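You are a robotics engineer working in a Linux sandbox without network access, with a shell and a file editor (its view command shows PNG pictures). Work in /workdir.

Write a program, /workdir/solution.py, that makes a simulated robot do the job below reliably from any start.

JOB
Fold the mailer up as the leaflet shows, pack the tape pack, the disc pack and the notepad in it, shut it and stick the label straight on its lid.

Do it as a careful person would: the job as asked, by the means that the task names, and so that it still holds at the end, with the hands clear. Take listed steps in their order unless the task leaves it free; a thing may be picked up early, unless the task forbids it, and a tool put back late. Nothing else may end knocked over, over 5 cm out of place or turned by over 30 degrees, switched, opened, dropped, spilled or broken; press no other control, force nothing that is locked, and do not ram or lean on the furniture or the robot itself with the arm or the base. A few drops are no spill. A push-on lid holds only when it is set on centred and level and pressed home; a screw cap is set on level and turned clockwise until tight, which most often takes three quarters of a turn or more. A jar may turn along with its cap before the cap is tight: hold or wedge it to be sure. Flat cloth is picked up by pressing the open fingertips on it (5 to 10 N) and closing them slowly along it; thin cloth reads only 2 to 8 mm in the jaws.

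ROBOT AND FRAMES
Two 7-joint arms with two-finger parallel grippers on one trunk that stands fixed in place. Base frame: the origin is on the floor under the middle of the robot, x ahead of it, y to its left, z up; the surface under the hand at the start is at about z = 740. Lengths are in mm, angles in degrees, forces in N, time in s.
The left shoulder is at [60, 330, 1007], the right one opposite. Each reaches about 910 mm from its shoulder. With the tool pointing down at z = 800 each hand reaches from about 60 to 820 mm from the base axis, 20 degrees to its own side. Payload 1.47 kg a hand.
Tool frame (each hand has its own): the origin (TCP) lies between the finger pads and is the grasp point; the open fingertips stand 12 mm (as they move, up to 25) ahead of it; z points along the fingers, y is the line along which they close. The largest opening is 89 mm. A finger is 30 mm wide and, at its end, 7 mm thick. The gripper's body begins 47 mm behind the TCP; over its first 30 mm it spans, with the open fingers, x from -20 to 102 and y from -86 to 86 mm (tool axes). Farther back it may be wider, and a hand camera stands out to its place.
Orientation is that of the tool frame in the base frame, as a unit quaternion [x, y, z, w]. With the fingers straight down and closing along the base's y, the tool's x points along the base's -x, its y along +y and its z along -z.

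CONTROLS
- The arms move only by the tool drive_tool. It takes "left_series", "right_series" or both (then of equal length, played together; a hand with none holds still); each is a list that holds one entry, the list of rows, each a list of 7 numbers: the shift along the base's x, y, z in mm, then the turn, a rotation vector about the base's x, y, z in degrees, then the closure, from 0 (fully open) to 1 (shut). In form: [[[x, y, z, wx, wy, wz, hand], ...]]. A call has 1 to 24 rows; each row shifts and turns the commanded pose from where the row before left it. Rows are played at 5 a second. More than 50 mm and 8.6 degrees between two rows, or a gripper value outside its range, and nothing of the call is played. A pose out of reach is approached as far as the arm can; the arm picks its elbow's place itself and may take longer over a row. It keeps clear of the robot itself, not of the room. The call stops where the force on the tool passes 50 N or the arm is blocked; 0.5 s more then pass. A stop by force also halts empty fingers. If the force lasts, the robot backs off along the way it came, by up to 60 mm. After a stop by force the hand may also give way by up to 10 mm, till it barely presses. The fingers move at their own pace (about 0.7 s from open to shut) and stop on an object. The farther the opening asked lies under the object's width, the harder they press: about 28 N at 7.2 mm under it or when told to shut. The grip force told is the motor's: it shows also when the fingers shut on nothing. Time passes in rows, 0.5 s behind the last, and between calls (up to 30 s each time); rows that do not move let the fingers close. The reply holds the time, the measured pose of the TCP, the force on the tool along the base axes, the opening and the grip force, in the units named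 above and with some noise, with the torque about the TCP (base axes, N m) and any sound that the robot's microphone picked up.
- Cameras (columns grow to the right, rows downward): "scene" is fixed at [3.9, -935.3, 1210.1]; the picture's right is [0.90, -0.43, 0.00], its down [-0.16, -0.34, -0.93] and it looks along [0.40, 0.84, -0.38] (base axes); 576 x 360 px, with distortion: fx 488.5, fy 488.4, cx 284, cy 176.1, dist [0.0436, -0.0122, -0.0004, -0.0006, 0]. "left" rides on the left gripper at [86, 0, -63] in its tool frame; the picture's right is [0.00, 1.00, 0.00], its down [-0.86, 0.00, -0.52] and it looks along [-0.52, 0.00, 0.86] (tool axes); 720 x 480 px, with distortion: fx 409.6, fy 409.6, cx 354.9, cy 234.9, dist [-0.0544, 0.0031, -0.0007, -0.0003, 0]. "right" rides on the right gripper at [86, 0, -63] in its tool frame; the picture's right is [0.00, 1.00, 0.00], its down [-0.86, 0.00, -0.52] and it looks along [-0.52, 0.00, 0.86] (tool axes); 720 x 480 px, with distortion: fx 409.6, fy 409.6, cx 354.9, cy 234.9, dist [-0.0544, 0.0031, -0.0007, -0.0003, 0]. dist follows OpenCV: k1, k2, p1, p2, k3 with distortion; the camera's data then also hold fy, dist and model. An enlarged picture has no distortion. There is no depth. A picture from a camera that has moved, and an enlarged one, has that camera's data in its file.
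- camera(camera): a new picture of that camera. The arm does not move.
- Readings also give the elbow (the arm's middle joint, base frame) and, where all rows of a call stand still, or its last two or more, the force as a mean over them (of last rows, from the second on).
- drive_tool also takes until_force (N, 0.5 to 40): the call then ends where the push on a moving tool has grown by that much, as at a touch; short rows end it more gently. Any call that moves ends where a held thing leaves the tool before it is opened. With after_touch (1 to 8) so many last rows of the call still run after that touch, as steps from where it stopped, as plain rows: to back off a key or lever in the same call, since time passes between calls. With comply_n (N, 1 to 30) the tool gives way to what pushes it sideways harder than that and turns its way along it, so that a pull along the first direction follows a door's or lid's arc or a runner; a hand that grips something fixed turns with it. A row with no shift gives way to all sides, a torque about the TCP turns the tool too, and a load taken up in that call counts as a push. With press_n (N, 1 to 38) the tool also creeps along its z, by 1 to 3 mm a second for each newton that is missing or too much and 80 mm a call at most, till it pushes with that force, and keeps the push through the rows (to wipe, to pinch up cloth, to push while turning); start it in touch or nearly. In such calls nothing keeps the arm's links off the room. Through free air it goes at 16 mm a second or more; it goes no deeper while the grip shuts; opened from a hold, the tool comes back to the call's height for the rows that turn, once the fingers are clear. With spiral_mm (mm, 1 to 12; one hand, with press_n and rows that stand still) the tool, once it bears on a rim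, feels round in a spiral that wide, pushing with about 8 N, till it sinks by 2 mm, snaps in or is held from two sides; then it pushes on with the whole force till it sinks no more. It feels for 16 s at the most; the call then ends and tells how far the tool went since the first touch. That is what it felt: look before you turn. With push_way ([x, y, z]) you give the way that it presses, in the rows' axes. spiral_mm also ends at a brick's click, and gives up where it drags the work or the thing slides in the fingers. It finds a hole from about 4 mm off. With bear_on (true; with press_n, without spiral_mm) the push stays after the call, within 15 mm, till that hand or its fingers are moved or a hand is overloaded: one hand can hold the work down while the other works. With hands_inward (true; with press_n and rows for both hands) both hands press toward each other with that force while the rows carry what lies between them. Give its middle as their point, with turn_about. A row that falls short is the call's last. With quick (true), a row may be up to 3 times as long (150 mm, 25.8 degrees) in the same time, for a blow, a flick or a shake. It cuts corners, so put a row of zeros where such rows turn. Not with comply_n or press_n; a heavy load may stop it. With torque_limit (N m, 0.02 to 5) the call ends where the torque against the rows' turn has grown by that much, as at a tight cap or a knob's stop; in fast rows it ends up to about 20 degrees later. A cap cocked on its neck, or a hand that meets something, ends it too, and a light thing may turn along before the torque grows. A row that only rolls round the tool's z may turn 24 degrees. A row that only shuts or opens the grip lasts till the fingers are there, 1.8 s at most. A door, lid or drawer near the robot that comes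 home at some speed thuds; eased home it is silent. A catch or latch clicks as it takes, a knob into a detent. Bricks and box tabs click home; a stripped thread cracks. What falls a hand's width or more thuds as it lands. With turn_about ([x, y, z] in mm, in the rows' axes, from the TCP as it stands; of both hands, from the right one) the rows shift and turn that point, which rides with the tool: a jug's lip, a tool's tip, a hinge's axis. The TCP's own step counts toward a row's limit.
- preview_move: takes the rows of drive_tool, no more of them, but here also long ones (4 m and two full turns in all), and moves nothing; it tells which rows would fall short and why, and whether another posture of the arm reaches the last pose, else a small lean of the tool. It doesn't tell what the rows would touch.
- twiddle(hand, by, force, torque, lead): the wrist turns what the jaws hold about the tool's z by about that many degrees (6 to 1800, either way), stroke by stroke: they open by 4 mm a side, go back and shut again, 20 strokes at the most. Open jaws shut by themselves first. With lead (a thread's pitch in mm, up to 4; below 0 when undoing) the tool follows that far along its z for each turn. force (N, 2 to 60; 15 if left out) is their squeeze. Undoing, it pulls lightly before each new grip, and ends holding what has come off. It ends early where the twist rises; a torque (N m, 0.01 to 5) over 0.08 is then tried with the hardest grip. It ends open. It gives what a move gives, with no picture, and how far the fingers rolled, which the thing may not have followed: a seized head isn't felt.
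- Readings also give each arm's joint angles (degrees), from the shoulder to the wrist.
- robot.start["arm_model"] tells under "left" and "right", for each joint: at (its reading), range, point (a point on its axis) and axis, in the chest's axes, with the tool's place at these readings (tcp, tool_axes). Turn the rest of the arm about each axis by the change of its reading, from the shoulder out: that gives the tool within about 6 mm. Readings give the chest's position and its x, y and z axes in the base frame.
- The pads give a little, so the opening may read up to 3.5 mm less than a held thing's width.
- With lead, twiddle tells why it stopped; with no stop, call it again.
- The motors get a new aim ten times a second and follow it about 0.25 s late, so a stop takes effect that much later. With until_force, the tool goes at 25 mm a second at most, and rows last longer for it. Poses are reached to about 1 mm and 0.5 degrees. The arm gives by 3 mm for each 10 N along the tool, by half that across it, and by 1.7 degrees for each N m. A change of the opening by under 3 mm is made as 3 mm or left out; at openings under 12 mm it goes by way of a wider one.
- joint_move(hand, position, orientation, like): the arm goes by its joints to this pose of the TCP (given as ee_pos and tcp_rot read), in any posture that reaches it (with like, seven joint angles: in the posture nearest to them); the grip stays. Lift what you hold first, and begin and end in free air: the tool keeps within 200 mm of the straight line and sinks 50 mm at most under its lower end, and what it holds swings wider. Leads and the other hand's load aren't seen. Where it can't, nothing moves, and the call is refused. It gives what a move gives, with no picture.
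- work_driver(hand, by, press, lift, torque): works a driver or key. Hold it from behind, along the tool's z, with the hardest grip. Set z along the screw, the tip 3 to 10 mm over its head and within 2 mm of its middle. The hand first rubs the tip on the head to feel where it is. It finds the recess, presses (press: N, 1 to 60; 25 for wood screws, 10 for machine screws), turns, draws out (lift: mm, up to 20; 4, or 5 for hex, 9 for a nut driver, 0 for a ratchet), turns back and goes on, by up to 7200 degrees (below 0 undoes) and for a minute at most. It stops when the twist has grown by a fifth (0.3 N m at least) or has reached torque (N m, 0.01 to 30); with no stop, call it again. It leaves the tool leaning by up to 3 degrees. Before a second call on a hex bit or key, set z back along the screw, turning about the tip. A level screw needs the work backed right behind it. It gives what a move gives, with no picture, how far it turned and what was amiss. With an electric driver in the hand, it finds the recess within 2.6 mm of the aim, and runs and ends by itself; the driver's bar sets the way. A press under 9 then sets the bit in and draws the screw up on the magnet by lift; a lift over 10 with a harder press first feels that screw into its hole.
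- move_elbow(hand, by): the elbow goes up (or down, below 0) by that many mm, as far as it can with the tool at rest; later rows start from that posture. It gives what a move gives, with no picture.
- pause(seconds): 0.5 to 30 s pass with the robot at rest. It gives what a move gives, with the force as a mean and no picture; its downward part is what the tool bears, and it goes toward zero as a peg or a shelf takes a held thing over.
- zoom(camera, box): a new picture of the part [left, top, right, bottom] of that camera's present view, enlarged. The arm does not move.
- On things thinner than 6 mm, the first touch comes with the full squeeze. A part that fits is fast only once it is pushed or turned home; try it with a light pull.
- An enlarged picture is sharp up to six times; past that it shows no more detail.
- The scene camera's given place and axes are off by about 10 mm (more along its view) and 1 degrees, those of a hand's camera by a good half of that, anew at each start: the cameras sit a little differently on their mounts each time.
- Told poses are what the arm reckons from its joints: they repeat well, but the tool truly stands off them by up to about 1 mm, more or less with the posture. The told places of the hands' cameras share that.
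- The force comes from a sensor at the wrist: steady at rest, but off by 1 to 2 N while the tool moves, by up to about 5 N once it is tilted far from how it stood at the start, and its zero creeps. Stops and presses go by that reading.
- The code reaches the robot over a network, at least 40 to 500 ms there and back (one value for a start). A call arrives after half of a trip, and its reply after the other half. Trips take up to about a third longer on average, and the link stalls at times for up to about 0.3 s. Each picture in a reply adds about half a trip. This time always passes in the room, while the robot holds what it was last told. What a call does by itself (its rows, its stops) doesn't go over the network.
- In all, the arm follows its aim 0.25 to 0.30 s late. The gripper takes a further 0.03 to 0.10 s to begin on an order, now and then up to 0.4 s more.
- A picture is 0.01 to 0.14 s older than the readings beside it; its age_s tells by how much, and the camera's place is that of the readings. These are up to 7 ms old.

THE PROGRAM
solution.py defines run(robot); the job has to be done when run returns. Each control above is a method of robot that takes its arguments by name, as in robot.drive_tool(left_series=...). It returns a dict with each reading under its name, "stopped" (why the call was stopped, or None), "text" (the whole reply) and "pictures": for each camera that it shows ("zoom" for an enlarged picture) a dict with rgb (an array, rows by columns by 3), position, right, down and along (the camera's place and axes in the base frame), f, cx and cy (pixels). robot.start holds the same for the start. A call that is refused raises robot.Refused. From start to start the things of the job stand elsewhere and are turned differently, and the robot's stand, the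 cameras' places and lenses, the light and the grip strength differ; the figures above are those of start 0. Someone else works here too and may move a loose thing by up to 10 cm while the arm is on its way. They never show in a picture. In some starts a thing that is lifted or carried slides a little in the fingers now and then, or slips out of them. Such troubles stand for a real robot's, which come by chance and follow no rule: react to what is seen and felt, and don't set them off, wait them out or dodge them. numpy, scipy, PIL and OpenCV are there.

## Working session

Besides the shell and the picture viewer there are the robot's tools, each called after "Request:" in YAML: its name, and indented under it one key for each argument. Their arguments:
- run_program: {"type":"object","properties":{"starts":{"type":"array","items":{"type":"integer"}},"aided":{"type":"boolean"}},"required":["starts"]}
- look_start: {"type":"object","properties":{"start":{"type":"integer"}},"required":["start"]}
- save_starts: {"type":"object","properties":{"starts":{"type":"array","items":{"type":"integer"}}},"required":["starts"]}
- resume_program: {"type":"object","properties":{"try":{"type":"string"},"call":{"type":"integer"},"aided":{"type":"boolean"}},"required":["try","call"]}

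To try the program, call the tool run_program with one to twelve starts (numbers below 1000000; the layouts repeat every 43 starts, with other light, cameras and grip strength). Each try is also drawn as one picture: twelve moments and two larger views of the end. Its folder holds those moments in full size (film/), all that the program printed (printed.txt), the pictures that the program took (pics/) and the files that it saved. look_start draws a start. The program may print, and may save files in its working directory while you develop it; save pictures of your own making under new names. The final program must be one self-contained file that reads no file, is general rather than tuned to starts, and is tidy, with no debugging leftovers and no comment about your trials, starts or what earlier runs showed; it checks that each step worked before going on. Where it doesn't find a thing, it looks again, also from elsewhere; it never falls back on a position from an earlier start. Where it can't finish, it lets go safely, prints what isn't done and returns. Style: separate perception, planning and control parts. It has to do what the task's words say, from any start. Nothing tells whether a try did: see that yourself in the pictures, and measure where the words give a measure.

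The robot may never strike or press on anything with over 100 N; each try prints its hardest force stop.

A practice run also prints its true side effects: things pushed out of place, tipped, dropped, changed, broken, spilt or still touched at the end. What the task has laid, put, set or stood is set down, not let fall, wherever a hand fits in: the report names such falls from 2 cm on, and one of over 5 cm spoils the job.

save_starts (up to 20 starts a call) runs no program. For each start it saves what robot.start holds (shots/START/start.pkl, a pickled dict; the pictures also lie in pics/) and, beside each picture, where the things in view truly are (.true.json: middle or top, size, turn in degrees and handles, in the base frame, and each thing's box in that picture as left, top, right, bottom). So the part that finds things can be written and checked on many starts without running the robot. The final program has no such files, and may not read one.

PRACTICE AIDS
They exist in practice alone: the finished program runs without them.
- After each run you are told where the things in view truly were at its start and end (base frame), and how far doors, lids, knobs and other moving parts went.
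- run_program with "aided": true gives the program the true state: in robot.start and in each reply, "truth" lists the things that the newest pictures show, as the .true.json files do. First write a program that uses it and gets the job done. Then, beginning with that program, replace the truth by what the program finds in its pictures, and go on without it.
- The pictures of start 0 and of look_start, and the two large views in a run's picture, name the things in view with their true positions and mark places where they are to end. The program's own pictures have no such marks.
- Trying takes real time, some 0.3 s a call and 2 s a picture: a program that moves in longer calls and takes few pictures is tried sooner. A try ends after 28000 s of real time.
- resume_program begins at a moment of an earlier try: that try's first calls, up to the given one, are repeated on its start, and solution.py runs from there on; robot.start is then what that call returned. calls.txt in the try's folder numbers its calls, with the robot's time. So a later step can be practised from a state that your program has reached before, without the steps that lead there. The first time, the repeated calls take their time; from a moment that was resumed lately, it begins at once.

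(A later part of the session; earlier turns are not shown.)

Request:
run_program:
  starts: [1,28]
  aided: true

```text
start 1: the program ran to its end; ended at 55 s after 26 calls; force stops 0; side effects: none; picture: runs/053_start1/film.png
truly, at the start (base frame, mm): mailer middle [487.0, -132.0, 741.0], turned -102.0 degrees; tape pack middle [653.0, 237.0, 756.0], turned 95.0 degrees; mailer inside top [491.0, -133.0, 743.0], turned -102.0 degrees; disc pack middle [554.0, 234.0, 756.0], turned 88.0 degrees; notepad middle [454.0, 231.0, 756.0], turned 97.0 degrees; label middle [397.0, -486.0, 815.0], turned -72.0 degrees; mailer front wall middle [392.0, -111.0, 741.0], turned to 0.0 degrees (shut 90.0, open 0.0); mailer right front ear middle [366.0, -236.0, 741.0], turned to -0.0 degrees (shut 90.0, open 0.0); mailer right outer wall middle [457.0, -269.0, 741.0], turned to 0.0 degrees (shut 90.0, open 0.0); mailer left inner wall middle [534.0, 82.0, 741.0], turned to 0.0 degrees (shut 90.0, open 0.0); mailer left wall top middle [526.0, 43.0, 741.0], turned to 0.0 degrees (shut 90.0, open 0.0); mailer left front ear middle [420.0, 13.0, 741.0], turned to -0.0 degrees (shut 90.0, open 0.0); mailer right wall top middle [449.0, -308.0, 741.0], turned to 0.0 degrees (shut 90.0, open 0.0); mailer back wall middle [583.0, -153.0, 741.0], turned to -0.0 degrees (shut 90.0, open 0.0); goods board middle [554.0, 234.0, 744.0], turned 92.0 degrees; mailer left outer wall middle [517.0, 5.0, 741.0], turned to 0.0 degrees (shut 90.0, open 0.0)
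truly, at the end (base frame, mm): mailer middle [487.0, -132.0, 741.0], turned -102.0 degrees; tape pack middle [653.0, 237.0, 756.0], turned 95.0 degrees; mailer inside top [491.0, -133.0, 743.0], turned -102.0 degrees; disc pack middle [554.0, 234.0, 756.0], turned 88.0 degrees; notepad middle [454.0, 231.0, 756.0], turned 97.0 degrees; label middle [397.0, -486.0, 815.0], turned -72.0 degrees; mailer front wall middle [392.0, -111.0, 741.0], turned to 0.0 degrees (shut 90.0, open 0.0); mailer right front ear middle [366.0, -236.0, 741.0], turned to -0.0 degrees (shut 90.0, open 0.0); mailer left front ear middle [420.0, 13.0, 741.0], turned to -0.0 degrees (shut 90.0, open 0.0); mailer right outer wall middle [457.0, -269.0, 741.0], turned to 0.0 degrees (shut 90.0, open 0.0); mailer right wall top middle [449.0, -308.0, 741.0], turned to 0.0 degrees (shut 90.0, open 0.0); mailer left outer wall middle [517.0, 5.0, 741.0], turned to 0.0 degrees (shut 90.0, open 0.0); mailer back wall middle [583.0, -153.0, 741.0], turned to -0.0 degrees (shut 90.0, open 0.0); mailer right inner wall middle [440.0, -346.0, 741.0], turned to 0.0 degrees (shut 90.0, open 0.0); mailer left wall top middle [526.0, 43.0, 741.0], turned to 0.0 degrees (shut 90.0, open 0.0); mailer right back ear middle [554.0, -278.0, 741.0], turned to 0.0 degrees (shut 90.0, open 0.0)
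truly, parts that move: mailer front wall turns from 90 (shut) to 0 (open) degrees: 0 at the start, 0 to 0 on the way, 0 at the end; mailer right front ear turns from 90 (shut) to 0 (open) degrees: -0 at the start, -0 to -0 on the way, -0 at the end; mailer right outer wall turns from 90 (shut) to 0 (open) degrees: 0 at the start, 0 to 0 on the way, 0 at the end; mailer left inner wall turns from 90 (shut) to 0 (open) degrees: 0 at the start, 0 to 0 on the way, 0 at the end; mailer left wall top turns from 90 (shut) to 0 (open) degrees: 0 at the start, 0 to 0 on the way, 0 at the end; mailer left front ear turns from 90 (shut) to 0 (open) degrees: -0 at the start, -0 to -0 on the way, -0 at the end; mailer right wall top turns from 90 (shut) to 0 (open) degrees: 0 at the start, 0 to 0 on the way, 0 at the end; mailer back wall turns from 90 (shut) to 0 (open) degrees: -0 at the start, -0 to -0 on the way, -0 at the end
FAILED 25 Failure a move was out of reach ['take_up_front_wall', 'lift_front_wall', 'travel', 'move', 'move_both']

start 28: the program ran to its end; ended at 87 s after 47 calls; force stops 0; side effects: parcel front is still touched; picture: runs/053_start28/film.png
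truly, at the start (base frame, mm): mailer middle [394.0, -74.0, 741.0], turned -119.0 degrees; tape pack middle [323.0, 288.0, 756.0], turned -87.0 degrees; mailer inside top [398.0, -76.0, 743.0], turned -119.0 degrees; disc pack middle [423.0, 289.0, 756.0], turned -94.0 degrees; notepad middle [523.0, 289.0, 756.0], turned -85.0 degrees; label middle [345.0, -400.0, 815.0], turned -110.0 degrees; mailer back wall middle [480.0, -122.0, 741.0], turned to -0.0 degrees (shut 90.0, open 0.0); mailer left back ear middle [541.0, -9.0, 741.0], turned to 0.0 degrees (shut 90.0, open 0.0); mailer lid middle [565.0, -168.0, 741.0], turned to -0.0 degrees (shut 90.0, open 0.0); mailer right back ear middle [417.0, -233.0, 741.0], turned to 0.0 degrees (shut 90.0, open 0.0); mailer left outer wall middle [462.0, 48.0, 741.0], turned to 0.0 degrees (shut 90.0, open 0.0); mailer right outer wall middle [327.0, -197.0, 741.0], turned to 0.0 degrees (shut 90.0, open 0.0); mailer front wall middle [309.0, -27.0, 741.0], turned to 0.0 degrees (shut 90.0, open 0.0); goods board middle [423.0, 289.0, 744.0], turned -90.0 degrees; mailer left lid wing middle [622.0, -64.0, 741.0], turned to 0.0 degrees (shut 90.0, open 0.0); mailer right lid wing middle [507.0, -273.0, 741.0], turned to 0.0 degrees (shut 90.0, open 0.0)
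truly, at the end (base frame, mm): mailer middle [395.0, -76.0, 742.0], turned -119.0 degrees; tape pack middle [323.0, 288.0, 756.0], turned -87.0 degrees; mailer inside top [398.0, -78.0, 743.0], turned -119.0 degrees; disc pack middle [423.0, 289.0, 756.0], turned -94.0 degrees; notepad middle [523.0, 289.0, 756.0], turned -85.0 degrees; label middle [345.0, -400.0, 815.0], turned -110.0 degrees; mailer front wall middle [340.0, -46.0, 778.0], turned to 89.1 degrees (shut 90.0, open 0.0); mailer right front ear middle [279.0, -158.0, 777.0], turned to 0.0 degrees (shut 90.0, open 0.0); mailer right outer wall middle [327.0, -199.0, 742.0], turned to 0.0 degrees (shut 90.0, open 0.0); mailer left front ear middle [401.0, 65.0, 777.0], turned to 0.0 degrees (shut 90.0, open 0.0); mailer back wall middle [481.0, -123.0, 742.0], turned to -0.0 degrees (shut 90.0, open 0.0); mailer right wall top middle [308.0, -234.0, 742.0], turned to -0.0 degrees (shut 90.0, open 0.0); mailer left outer wall middle [462.0, 47.0, 742.0], turned to 0.0 degrees (shut 90.0, open 0.0); mailer right back ear middle [418.0, -235.0, 742.0], turned to 0.0 degrees (shut 90.0, open 0.0); mailer right inner wall middle [289.0, -269.0, 742.0], turned to -0.0 degrees (shut 90.0, open 0.0); mailer left wall top middle [481.0, 82.0, 742.0], turned to -0.0 degrees (shut 90.0, open 0.0)
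truly, parts that move: mailer back wall turns from 90 (shut) to 0 (open) degrees: -0 at the start, -0 to -0 on the way, -0 at the end; mailer left back ear turns from 90 (shut) to 0 (open) degrees: 0 at the start, 0 to 0 on the way, 0 at the end; mailer lid turns from 90 (shut) to 0 (open) degrees: -0 at the start, -0 to -0 on the way, -0 at the end; mailer right back ear turns from 90 (shut) to 0 (open) degrees: 0 at the start, 0 to 0 on the way, 0 at the end; mailer left outer wall turns from 90 (shut) to 0 (open) degrees: 0 at the start, 0 to 0 on the way, 0 at the end; mailer right outer wall turns from 90 (shut) to 0 (open) degrees: 0 at the start, 0 to 0 on the way, 0 at the end; mailer front wall turns from 90 (shut) to 0 (open) degrees: 0 at the start, 0 to 89.1 on the way, 89.1 at the end; mailer left lid wing turns from 90 (shut) to 0 (open) degrees: 0 at the start, 0 to 0 on the way, 0 at the end
FAILED 46 Failure a move was out of reach ['take_up_front_wall', 'park', 'travel', 'move', 'move_both']
```

```bash
cd /workdir; ls; ls runs | tail -8; wc -l src/*.py dev/*.py
```

```text
dev
pics
runs
shots
solution.py
src
start0
v
051_start1
051_start16
051_start23
051_start28
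051_start4
052_start23
053_start1
053_start28
   141 src/a_base.py
    69 src/b_card.py
   333 src/c_sight.py
    75 src/c_tplan.py
   152 src/d_control.py
   121 src/d_eyes.py
   273 src/e_fold.py
    65 src/f_pack.py
   112 src/g_shut.py
    80 src/h_label.py
    31 src/z_run.py
     6 dev/build.py
    27 dev/drv.py
     1 dev/exp.py
    16 dev/geo.py
    22 dev/grip.py
    80 dev/hooks.py
    58 dev/hooks_old.py
    62 dev/ik.py
    25 dev/layouts.py
   111 dev/lib.py
     9 dev/mont.py
    15 dev/phases.py
    27 dev/rect.py
    19 dev/see.py
    37 dev/t1.py
    20 dev/t2.py
     9 dev/truth.py
  1996 total
```

```bash
cd /workdir; cat src/a_base.py src/b_card.py src/d_control.py
```

```text
import re
from collections import namedtuple

import cv2
import numpy as np
from scipy.spatial.transform import Rotation

# ---------------------------------------------------------------- geometry

LEFT, RIGHT = "left", "right"
SIDE = {LEFT: 1, RIGHT: -1}
OTHER = {LEFT: RIGHT, RIGHT: LEFT}
OPEN = 88.8
POINT_DOWN = Rotation.from_quat([0, 1, 0, 0])
CAMERA_PLACE = np.array([86.0, 0.0, -63.0])
CAMERA_AXES = np.array([[0.0, 1.0, 0.0], [-0.855, 0.0, -0.518], [-0.518, 0.0, 0.855]])
CAMERA_TILT = 31.2


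class Failure(Exception):
    """A step did not work and cannot be put right."""


def vec(*values):
    return np.array(values, float)


def sin(degrees):
    return np.sin(np.radians(degrees))


def cos(degrees):
    return np.cos(np.radians(degrees))


def wrap(degrees, period=360):
    return (degrees + period / 2) % period - period / 2


def spin(axis, degrees):
    return Rotation.from_rotvec(np.asarray(axis, float) * degrees, degrees=True)


def about_z(degrees):
    return spin((0, 0, 1), degrees)


def steps(first, last, step):
    """Evenly spaced values from first to last, at most step apart."""
    return np.linspace(first, last, int(np.ceil(abs(last - first) / step)) + 1)


def reach(opening):
    """How far the fingertips stand ahead of the TCP at this opening."""
    return float(np.interp(opening, [0, 8.4, 22, 33, 44, 56, 67, 78, OPEN],
                           [24.7, 25.5, 25.5, 25.1, 24.1, 22.3, 19.8, 16.6, 12.5]))


class Pose:
    """A hand's pose in the base frame.

    tip lies midway between the fingertips, heading is the side that the camera stands out to,
    and lean is a level vector: the way the wrist leans off the vertical, in degrees.
    """

    def __init__(self, tip, heading, lean=(0, 0), opening=0.0):
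        self.tip = np.array(tip, float)
        self.heading = float(heading)
        self.lean = np.array(lean, float)
        self.opening = float(opening)

    @classmethod
    def of_tool(cls, tcp, rotation, opening, near):
        """The pose of a tool frame, with its heading within half a turn of near."""
        back = -rotation.apply([0, 0, 1])
        level = max(np.hypot(back[0], back[1]), 1e-9)
        lean = back[:2] / level * np.degrees(np.arctan2(level, back[2]))
        camera = (spin((-lean[1], lean[0], 0), 1).inv() * rotation).apply([1, 0, 0])
        heading = near + wrap(np.degrees(np.arctan2(camera[1], camera[0])) - near)
        return cls(tcp - back * reach(opening), heading, lean, opening)

    @property
    def rotation(self):
        return spin((-self.lean[1], self.lean[0], 0), 1) * about_z(self.heading + 180) * POINT_DOWN

    @property
    def tcp(self):
        return self.tip - self.rotation.apply([0, 0, reach(self.opening)])

    def but(self, **changes):
        return Pose(**{**vars(self), **changes})

    def shifted(self, *shift):
        return self.but(tip=self.tip + np.ravel(shift))

    def backed(self, distance):
        return self.shifted(self.rotation.apply([0, 0, -distance]))

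    def turned(self, point, turn):
        """This pose carried round a point by a rotation."""
        heading = self.heading + turn.as_rotvec(degrees=True)[2]
        return Pose.of_tool(point + turn.apply(self.tcp - point), turn * self.rotation, self.opening, heading)

    def apart(self, other):
        """How far two poses differ, with a degree counted as two millimetres."""
        return np.linalg.norm(self.tip - other.tip) + 2 * np.degrees((self.rotation * other.rotation.inv()).magnitude())

    def towards(self, other, part):
        return Pose(*(mine + (theirs - mine) * part
                      for mine, theirs in zip(vars(self).values(), vars(other).values())))


class Frame:
    """A level frame: an origin and the heading of its x axis."""

    def __init__(self, origin, heading):
        self.origin = np.array(origin, float)
        self.heading = float(heading)

    def way(self, *local):
        return about_z(self.heading).apply(np.ravel(local))

    def point(self, *local):
        return self.origin + self.way(*local)

    def local(self, points):
        return about_z(-self.heading).apply(np.asarray(points, float) - self.origin)

    def pose(self, hand, tip, turn, lean=(0, 0), opening=0.0):
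        """A hand's pose given in this frame.

        At turn 0 the camera stands out toward -x, at 90 toward the other arm, at 180 toward +x
        and at 270 toward the hand's own side, which is the range that its wrist can roll through.
        """
        return Pose(self.point(tip), self.heading + 180 + SIDE[hand] * turn, self.way(*lean, 0)[:2], opening)

    def pad_pose(self, hand, point, facing, turn, lean=(0, 0), opening=OPEN):
        """A pose with the tip of one pad at a point: the pad whose face looks along facing."""
        pose = self.pose(hand, point, turn, lean, opening)
        across = pose.rotation.apply([0, 1, 0])
        return pose.shifted(across * np.sign(across @ self.way(facing)) * opening / 2)


# ---------------------------------------------------------------- the mailer's shape
# Its frame lies on the table under the middle of the base, with x toward the lid and y to the left.

TABLE = 740.0
CARD = 3.0
HALF_DEPTH, HALF_WIDTH, WALL = 61.5, 103.2, 73.0
LID, FLAP, SIDE_PANEL = 119.5, 65.0, 150.0


def mirrored(half):
    return half + [(x, -y) for x, y in reversed(half)]


def make_panels():
    """For each panel: its parent, a point on its crease, the crease's axis and its flat outline."""
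    panels = {
        "base": (None, (0, 0), (0, 0), mirrored([(-61.5, 103.2), (61.5, 103.2)])),
        "front": ("base", (-61.5, 0), (0, 1),
                  mirrored([(-61.5, 100), (-134.5, 100), (-134.5, 11), (-127, 8), (-123.5, 0)])),
        "back": ("base", (61.5, 0), (0, -1), mirrored([(61.5, 100), (134.7, 100)])),
        "lid": ("back", (134.7, 0), (0, -1), mirrored([(134.7, 92), (254, 92)])),
        "flap": ("lid", (254, 0), (0, -1), mirrored([(254, 86.5), (299, 86.5), (313, 81), (319, 66.5)])),
    }
    ear = [(64.5, 100), (64.5, 152), (68.5, 156), (116, 156), (129.5, 131), (132, 100)]
    wing = [(136.5, 92), (137, 100), (140.5, 110), (146, 120), (154, 130), (165, 140), (186.5, 155), (223, 155), (246, 92)]
    for name, side in SIDE.items():
        for part, parent, crease, outline in (
                ("front ear", "front", 100, [(-x, y) for x, y in ear]),
                ("back ear", "back", 100, ear),
                ("wing", "lid", 92, wing),
                ("outer", "base", 103.2, [(-62.5, 103.2), (-62.5, 176.2), (62.5, 176.2), (62.5, 103.2)]),
                ("top", f"{name} outer", 176.2, [(-58.5, 176.2), (-58.5, 183.1), (58.5, 183.1), (58.5, 176.2)]),
                ("inner", f"{name} top", 183.1, [(-58.5, 183.1), (-55.5, 253), (55.5, 253), (58.5, 183.1)])):
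            panels[f"{name} {part}"] = (parent, (0, side * crease), (side, 0), [(x, side * y) for x, y in outline])
    return panels


PANELS = make_panels()


def placements(folds):
    """For each panel the rotation matrix and shift that take it from flat to the given fold angles."""
    placed = {None: (np.eye(3), np.zeros(3))}
    for name, (parent, crease, axis, _) in PANELS.items():
        turn, shift = placed[parent]
        fold = cv2.Rodrigues(vec(*axis, 0) * np.radians(folds.get(name, 0)))[0]
        pivot = vec(*crease, CARD / 2)
        placed[name] = turn @ fold, shift + turn @ (pivot - fold @ pivot)
    return placed


# ---------------------------------------------------------------- the goods and the label
# Each is known by its size and by a sketch of its print: discs (x, y, radius) and bars (x from, to, y from, to).

Thing = namedtuple("Thing", "name size ground marks")
PAPER = (255, 250, 230)
NOTEPAD = Thing("notepad", (75, 52, 17), PAPER, [((245, 85, 75), -17.5, 0, 13), ((175, 195, 150), 3, 33, -3, 4)])
DISC_PACK = Thing("disc pack", (90, 50, 16), (70, 120, 70),
                  [((250, 200, 110), x, 7, 8) for x in (-27, -9, 9, 27)] + [((160, 190, 150), -35, 35, -16, -10)])
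TAPE_PACK = Thing("tape pack", (110, 45, 17), (255, 195, 185),
                  [((215, 45, 35), -35, 5, 14), ((75, 115, 75), 0, 5, 14), ((250, 190, 90), 35, 5, 14),
                   ((215, 140, 135), -45, 45, -19, -13)] + [(PAPER, x, 5, 9) for x in (-35, 0, 35)])
LABEL = Thing("label", (100, 92, 0), (250, 250, 250),
              [((250, 185, 175), -41, 38, 30, 37), ((140, 135, 130), -34, 34, -35, -20)]
              + [((200, 195, 190), -41, end, y, y + 7) for y, end in ((13, 40), (2, 22), (-9, 17))])
GOODS = (NOTEPAD, DISC_PACK, TAPE_PACK)
MAT, FEEDER = 8.0, 75.0

# ---------------------------------------------------------------- control: the arms

class Arms:
    """Moves the two hands through poses and keeps track of what they were last told."""

    ROW_TIME = 0.2
    ROWS_A_CALL = 24
    UNLOADED = 2.5
    GIVE = 0.6
    POSTURE = [4, -33, 15, 122, -2, 60, 19]
    CLEAR = TABLE + 300

    def __init__(self, robot):
        self.robot = robot
        self.reading = robot.start
        self.bearing = {}
        self.unplayed = {}
        self.clicks = 0
        self.aim = {hand: Pose((0, 0, 0), 180, opening=OPEN) for hand in SIDE}
        for hand in SIDE:
            self.aim[hand] = self.measured(hand)

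    def call(self, control, **arguments):
        reply = getattr(self.robot, control)(**arguments)
        if "left_ee_pos" in reply:
            self.reading = reply
        self.clicks += sum(line.count("click") for line in reply["text"].splitlines() if "heard" in line)
        return reply

    def measured(self, hand):
        aim = self.aim[hand]
        return Pose.of_tool(np.array(self.reading[hand + "_ee_pos"]),
                            Rotation.from_quat(self.reading[hand + "_tcp_rot"]), aim.opening, aim.heading)

    def force(self, hand):
        return np.array(self.reading[hand + "_wrist_force"])

    def width(self, hand):
        return self.reading[hand + "_grip_width"]

    def rows(self, paths, speed):
        """The poses that each hand passes through, row by row."""
        now = {hand: self.aim[hand] for hand in paths}
        series = {hand: [] for hand in paths}
        for index in range(max(map(len, paths.values()))):
            goal = {hand: path[min(index, len(path) - 1)] for hand, path in paths.items()}
            count = 1
            for hand in paths:
                a, b = now[hand], goal[hand]
                turn = abs(b.heading - a.heading) + np.linalg.norm(b.lean - a.lean)
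                length = np.linalg.norm(b.tip - a.tip) / (speed * self.ROW_TIME)
                count = max(count, length, turn / 8, abs(b.opening - a.opening) / 25)
            count = int(np.ceil(count - 1e-6))
            for hand in paths:
                series[hand] += [now[hand].towards(goal[hand], (k + 1) / count) for k in range(count)]
            now = goal
        return series

    @staticmethod
    def row(before, after):
        turn = (after.rotation * before.rotation.inv()).as_rotvec(degrees=True)
        closure = np.clip(1 - after.opening / OPEN, 0, 1)
        return [float(value) for value in (*(after.tcp - before.tcp), *turn, closure)]

    def drive(self, paths, speed=180, **options):
        """Play one path for each given hand. Returns why it was stopped, or None."""
        for hand in paths:
            if np.linalg.norm(self.force(hand)) < self.UNLOADED:
                self.aim[hand] = self.measured(hand)
        series = self.rows(paths, speed)
        for first in range(0, len(next(iter(series.values()))), self.ROWS_A_CALL):
            arguments = {}
            for hand, poses in series.items():
                poses = [self.aim[hand]] + poses[first:first + self.ROWS_A_CALL]
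                arguments[hand + "_series"] = [[self.row(a, b) for a, b in zip(poses, poses[1:])]]
                self.aim[hand] = poses[-1]
            reply = self.call("drive_tool", **arguments, **options)
            stopped = reply["stopped"]
            if not stopped and "out of reach" in reply["text"]:
                if any(self.measured(hand).apart(self.aim[hand]) > 8 for hand in series):
                    stopped = "out of reach"
            if stopped or options:
                for hand in series:
                    self.aim[hand] = self.measured(hand)
            if stopped:
                row = re.search(r"in row (\d+)", stopped)
                played = first + int(row.group(1)) - 1 if row else first
                self.unplayed = {hand: poses[min(played, len(poses) - 1):] for hand, poses in series.items()}
                return stopped
        return None

    def move(self, hand, *poses, speed=180):
        self.move_both({hand: poses}, speed)

    def move_both(self, paths, speed=180):
        """Play the paths to their ends. Card that springs off the pads stops a call, but does no harm."""
        stopped = self.drive(paths, speed)
        for _ in range(4):
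            if not stopped or "left the tool" not in stopped:
                break
            stopped = self.drive(self.unplayed, speed)
        if stopped:
            raise Failure("a move was " + stopped)

    def swing(self, hand, pose):
        """Go to a pose in free air by the joints, into a posture from which the wrist rolls freely either way."""
        self.call("joint_move", hand=hand, position=pose.tcp.tolist(), orientation=pose.rotation.as_quat().tolist(),
                  like=self.POSTURE)
        self.aim[hand] = pose.but(opening=self.aim[hand].opening)
        self.aim[hand] = self.measured(hand)

    def travel(self, hand, pose, clear=CLEAR):
        """Go to a pose by a way that is at least as high as clear."""
        raised = [end.shifted(0, 0, max(clear - end.tip[2], 0)) for end in (self.aim[hand], pose)]
        self.move(hand, *raised, pose, speed=230)

    def park(self, hand):
        turn = np.clip(SIDE[hand] * (self.aim[hand].heading - 180), 45, 225)
        self.travel(hand, Frame((0, 0, 0), 0).pose(hand, (430, SIDE[hand] * 470, self.CLEAR), turn, opening=self.aim[hand].opening))

    def shift(self, hand, *shift, speed=180):
        self.move(hand, self.aim[hand].shifted(*shift), speed=speed)

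    def wait(self, seconds):
        self.call("pause", seconds=seconds)

    def jaws(self, hand, opening):
        """Open or shut the fingers with the wrist at rest. Returns the width that they came to."""
        aim = self.aim[hand]
        after = Pose.of_tool(aim.tcp, aim.rotation, opening, aim.heading)
        self.call("drive_tool", **{hand + "_series": [[self.row(after, after)]]})
        self.aim[hand] = after
        return self.width(hand)

    def touch(self, hand, shift, force=2.0, speed=12):
        """Go along a shift until something is felt. Returns whether it was."""
        return self.drive({hand: [self.aim[hand].shifted(shift)]}, speed, until_force=force) is not None

    def press(self, hand, poses, way, force, speed=20, **options):
        """Go through poses while pushing along way."""
        way = [float(value) for value in np.asarray(way) / np.linalg.norm(way)]
        return self.drive({hand: poses}, speed, press_n=force, push_way=way, **options)

    def bear(self, hand, force, way=(0, 0, -1)):
        """Push, and keep pushing until this hand is moved again."""
        self.press(hand, [self.aim[hand]] * 4, way, force, bear_on=True)
        self.bearing[hand] = np.asarray(way) / np.linalg.norm(way) * (force * self.GIVE + 20)

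    def ease_off(self, hand):
        """End a push by going back the way it came, so that the hand drags nothing along."""
        self.shift(hand, -self.bearing.pop(hand), speed=50)
```

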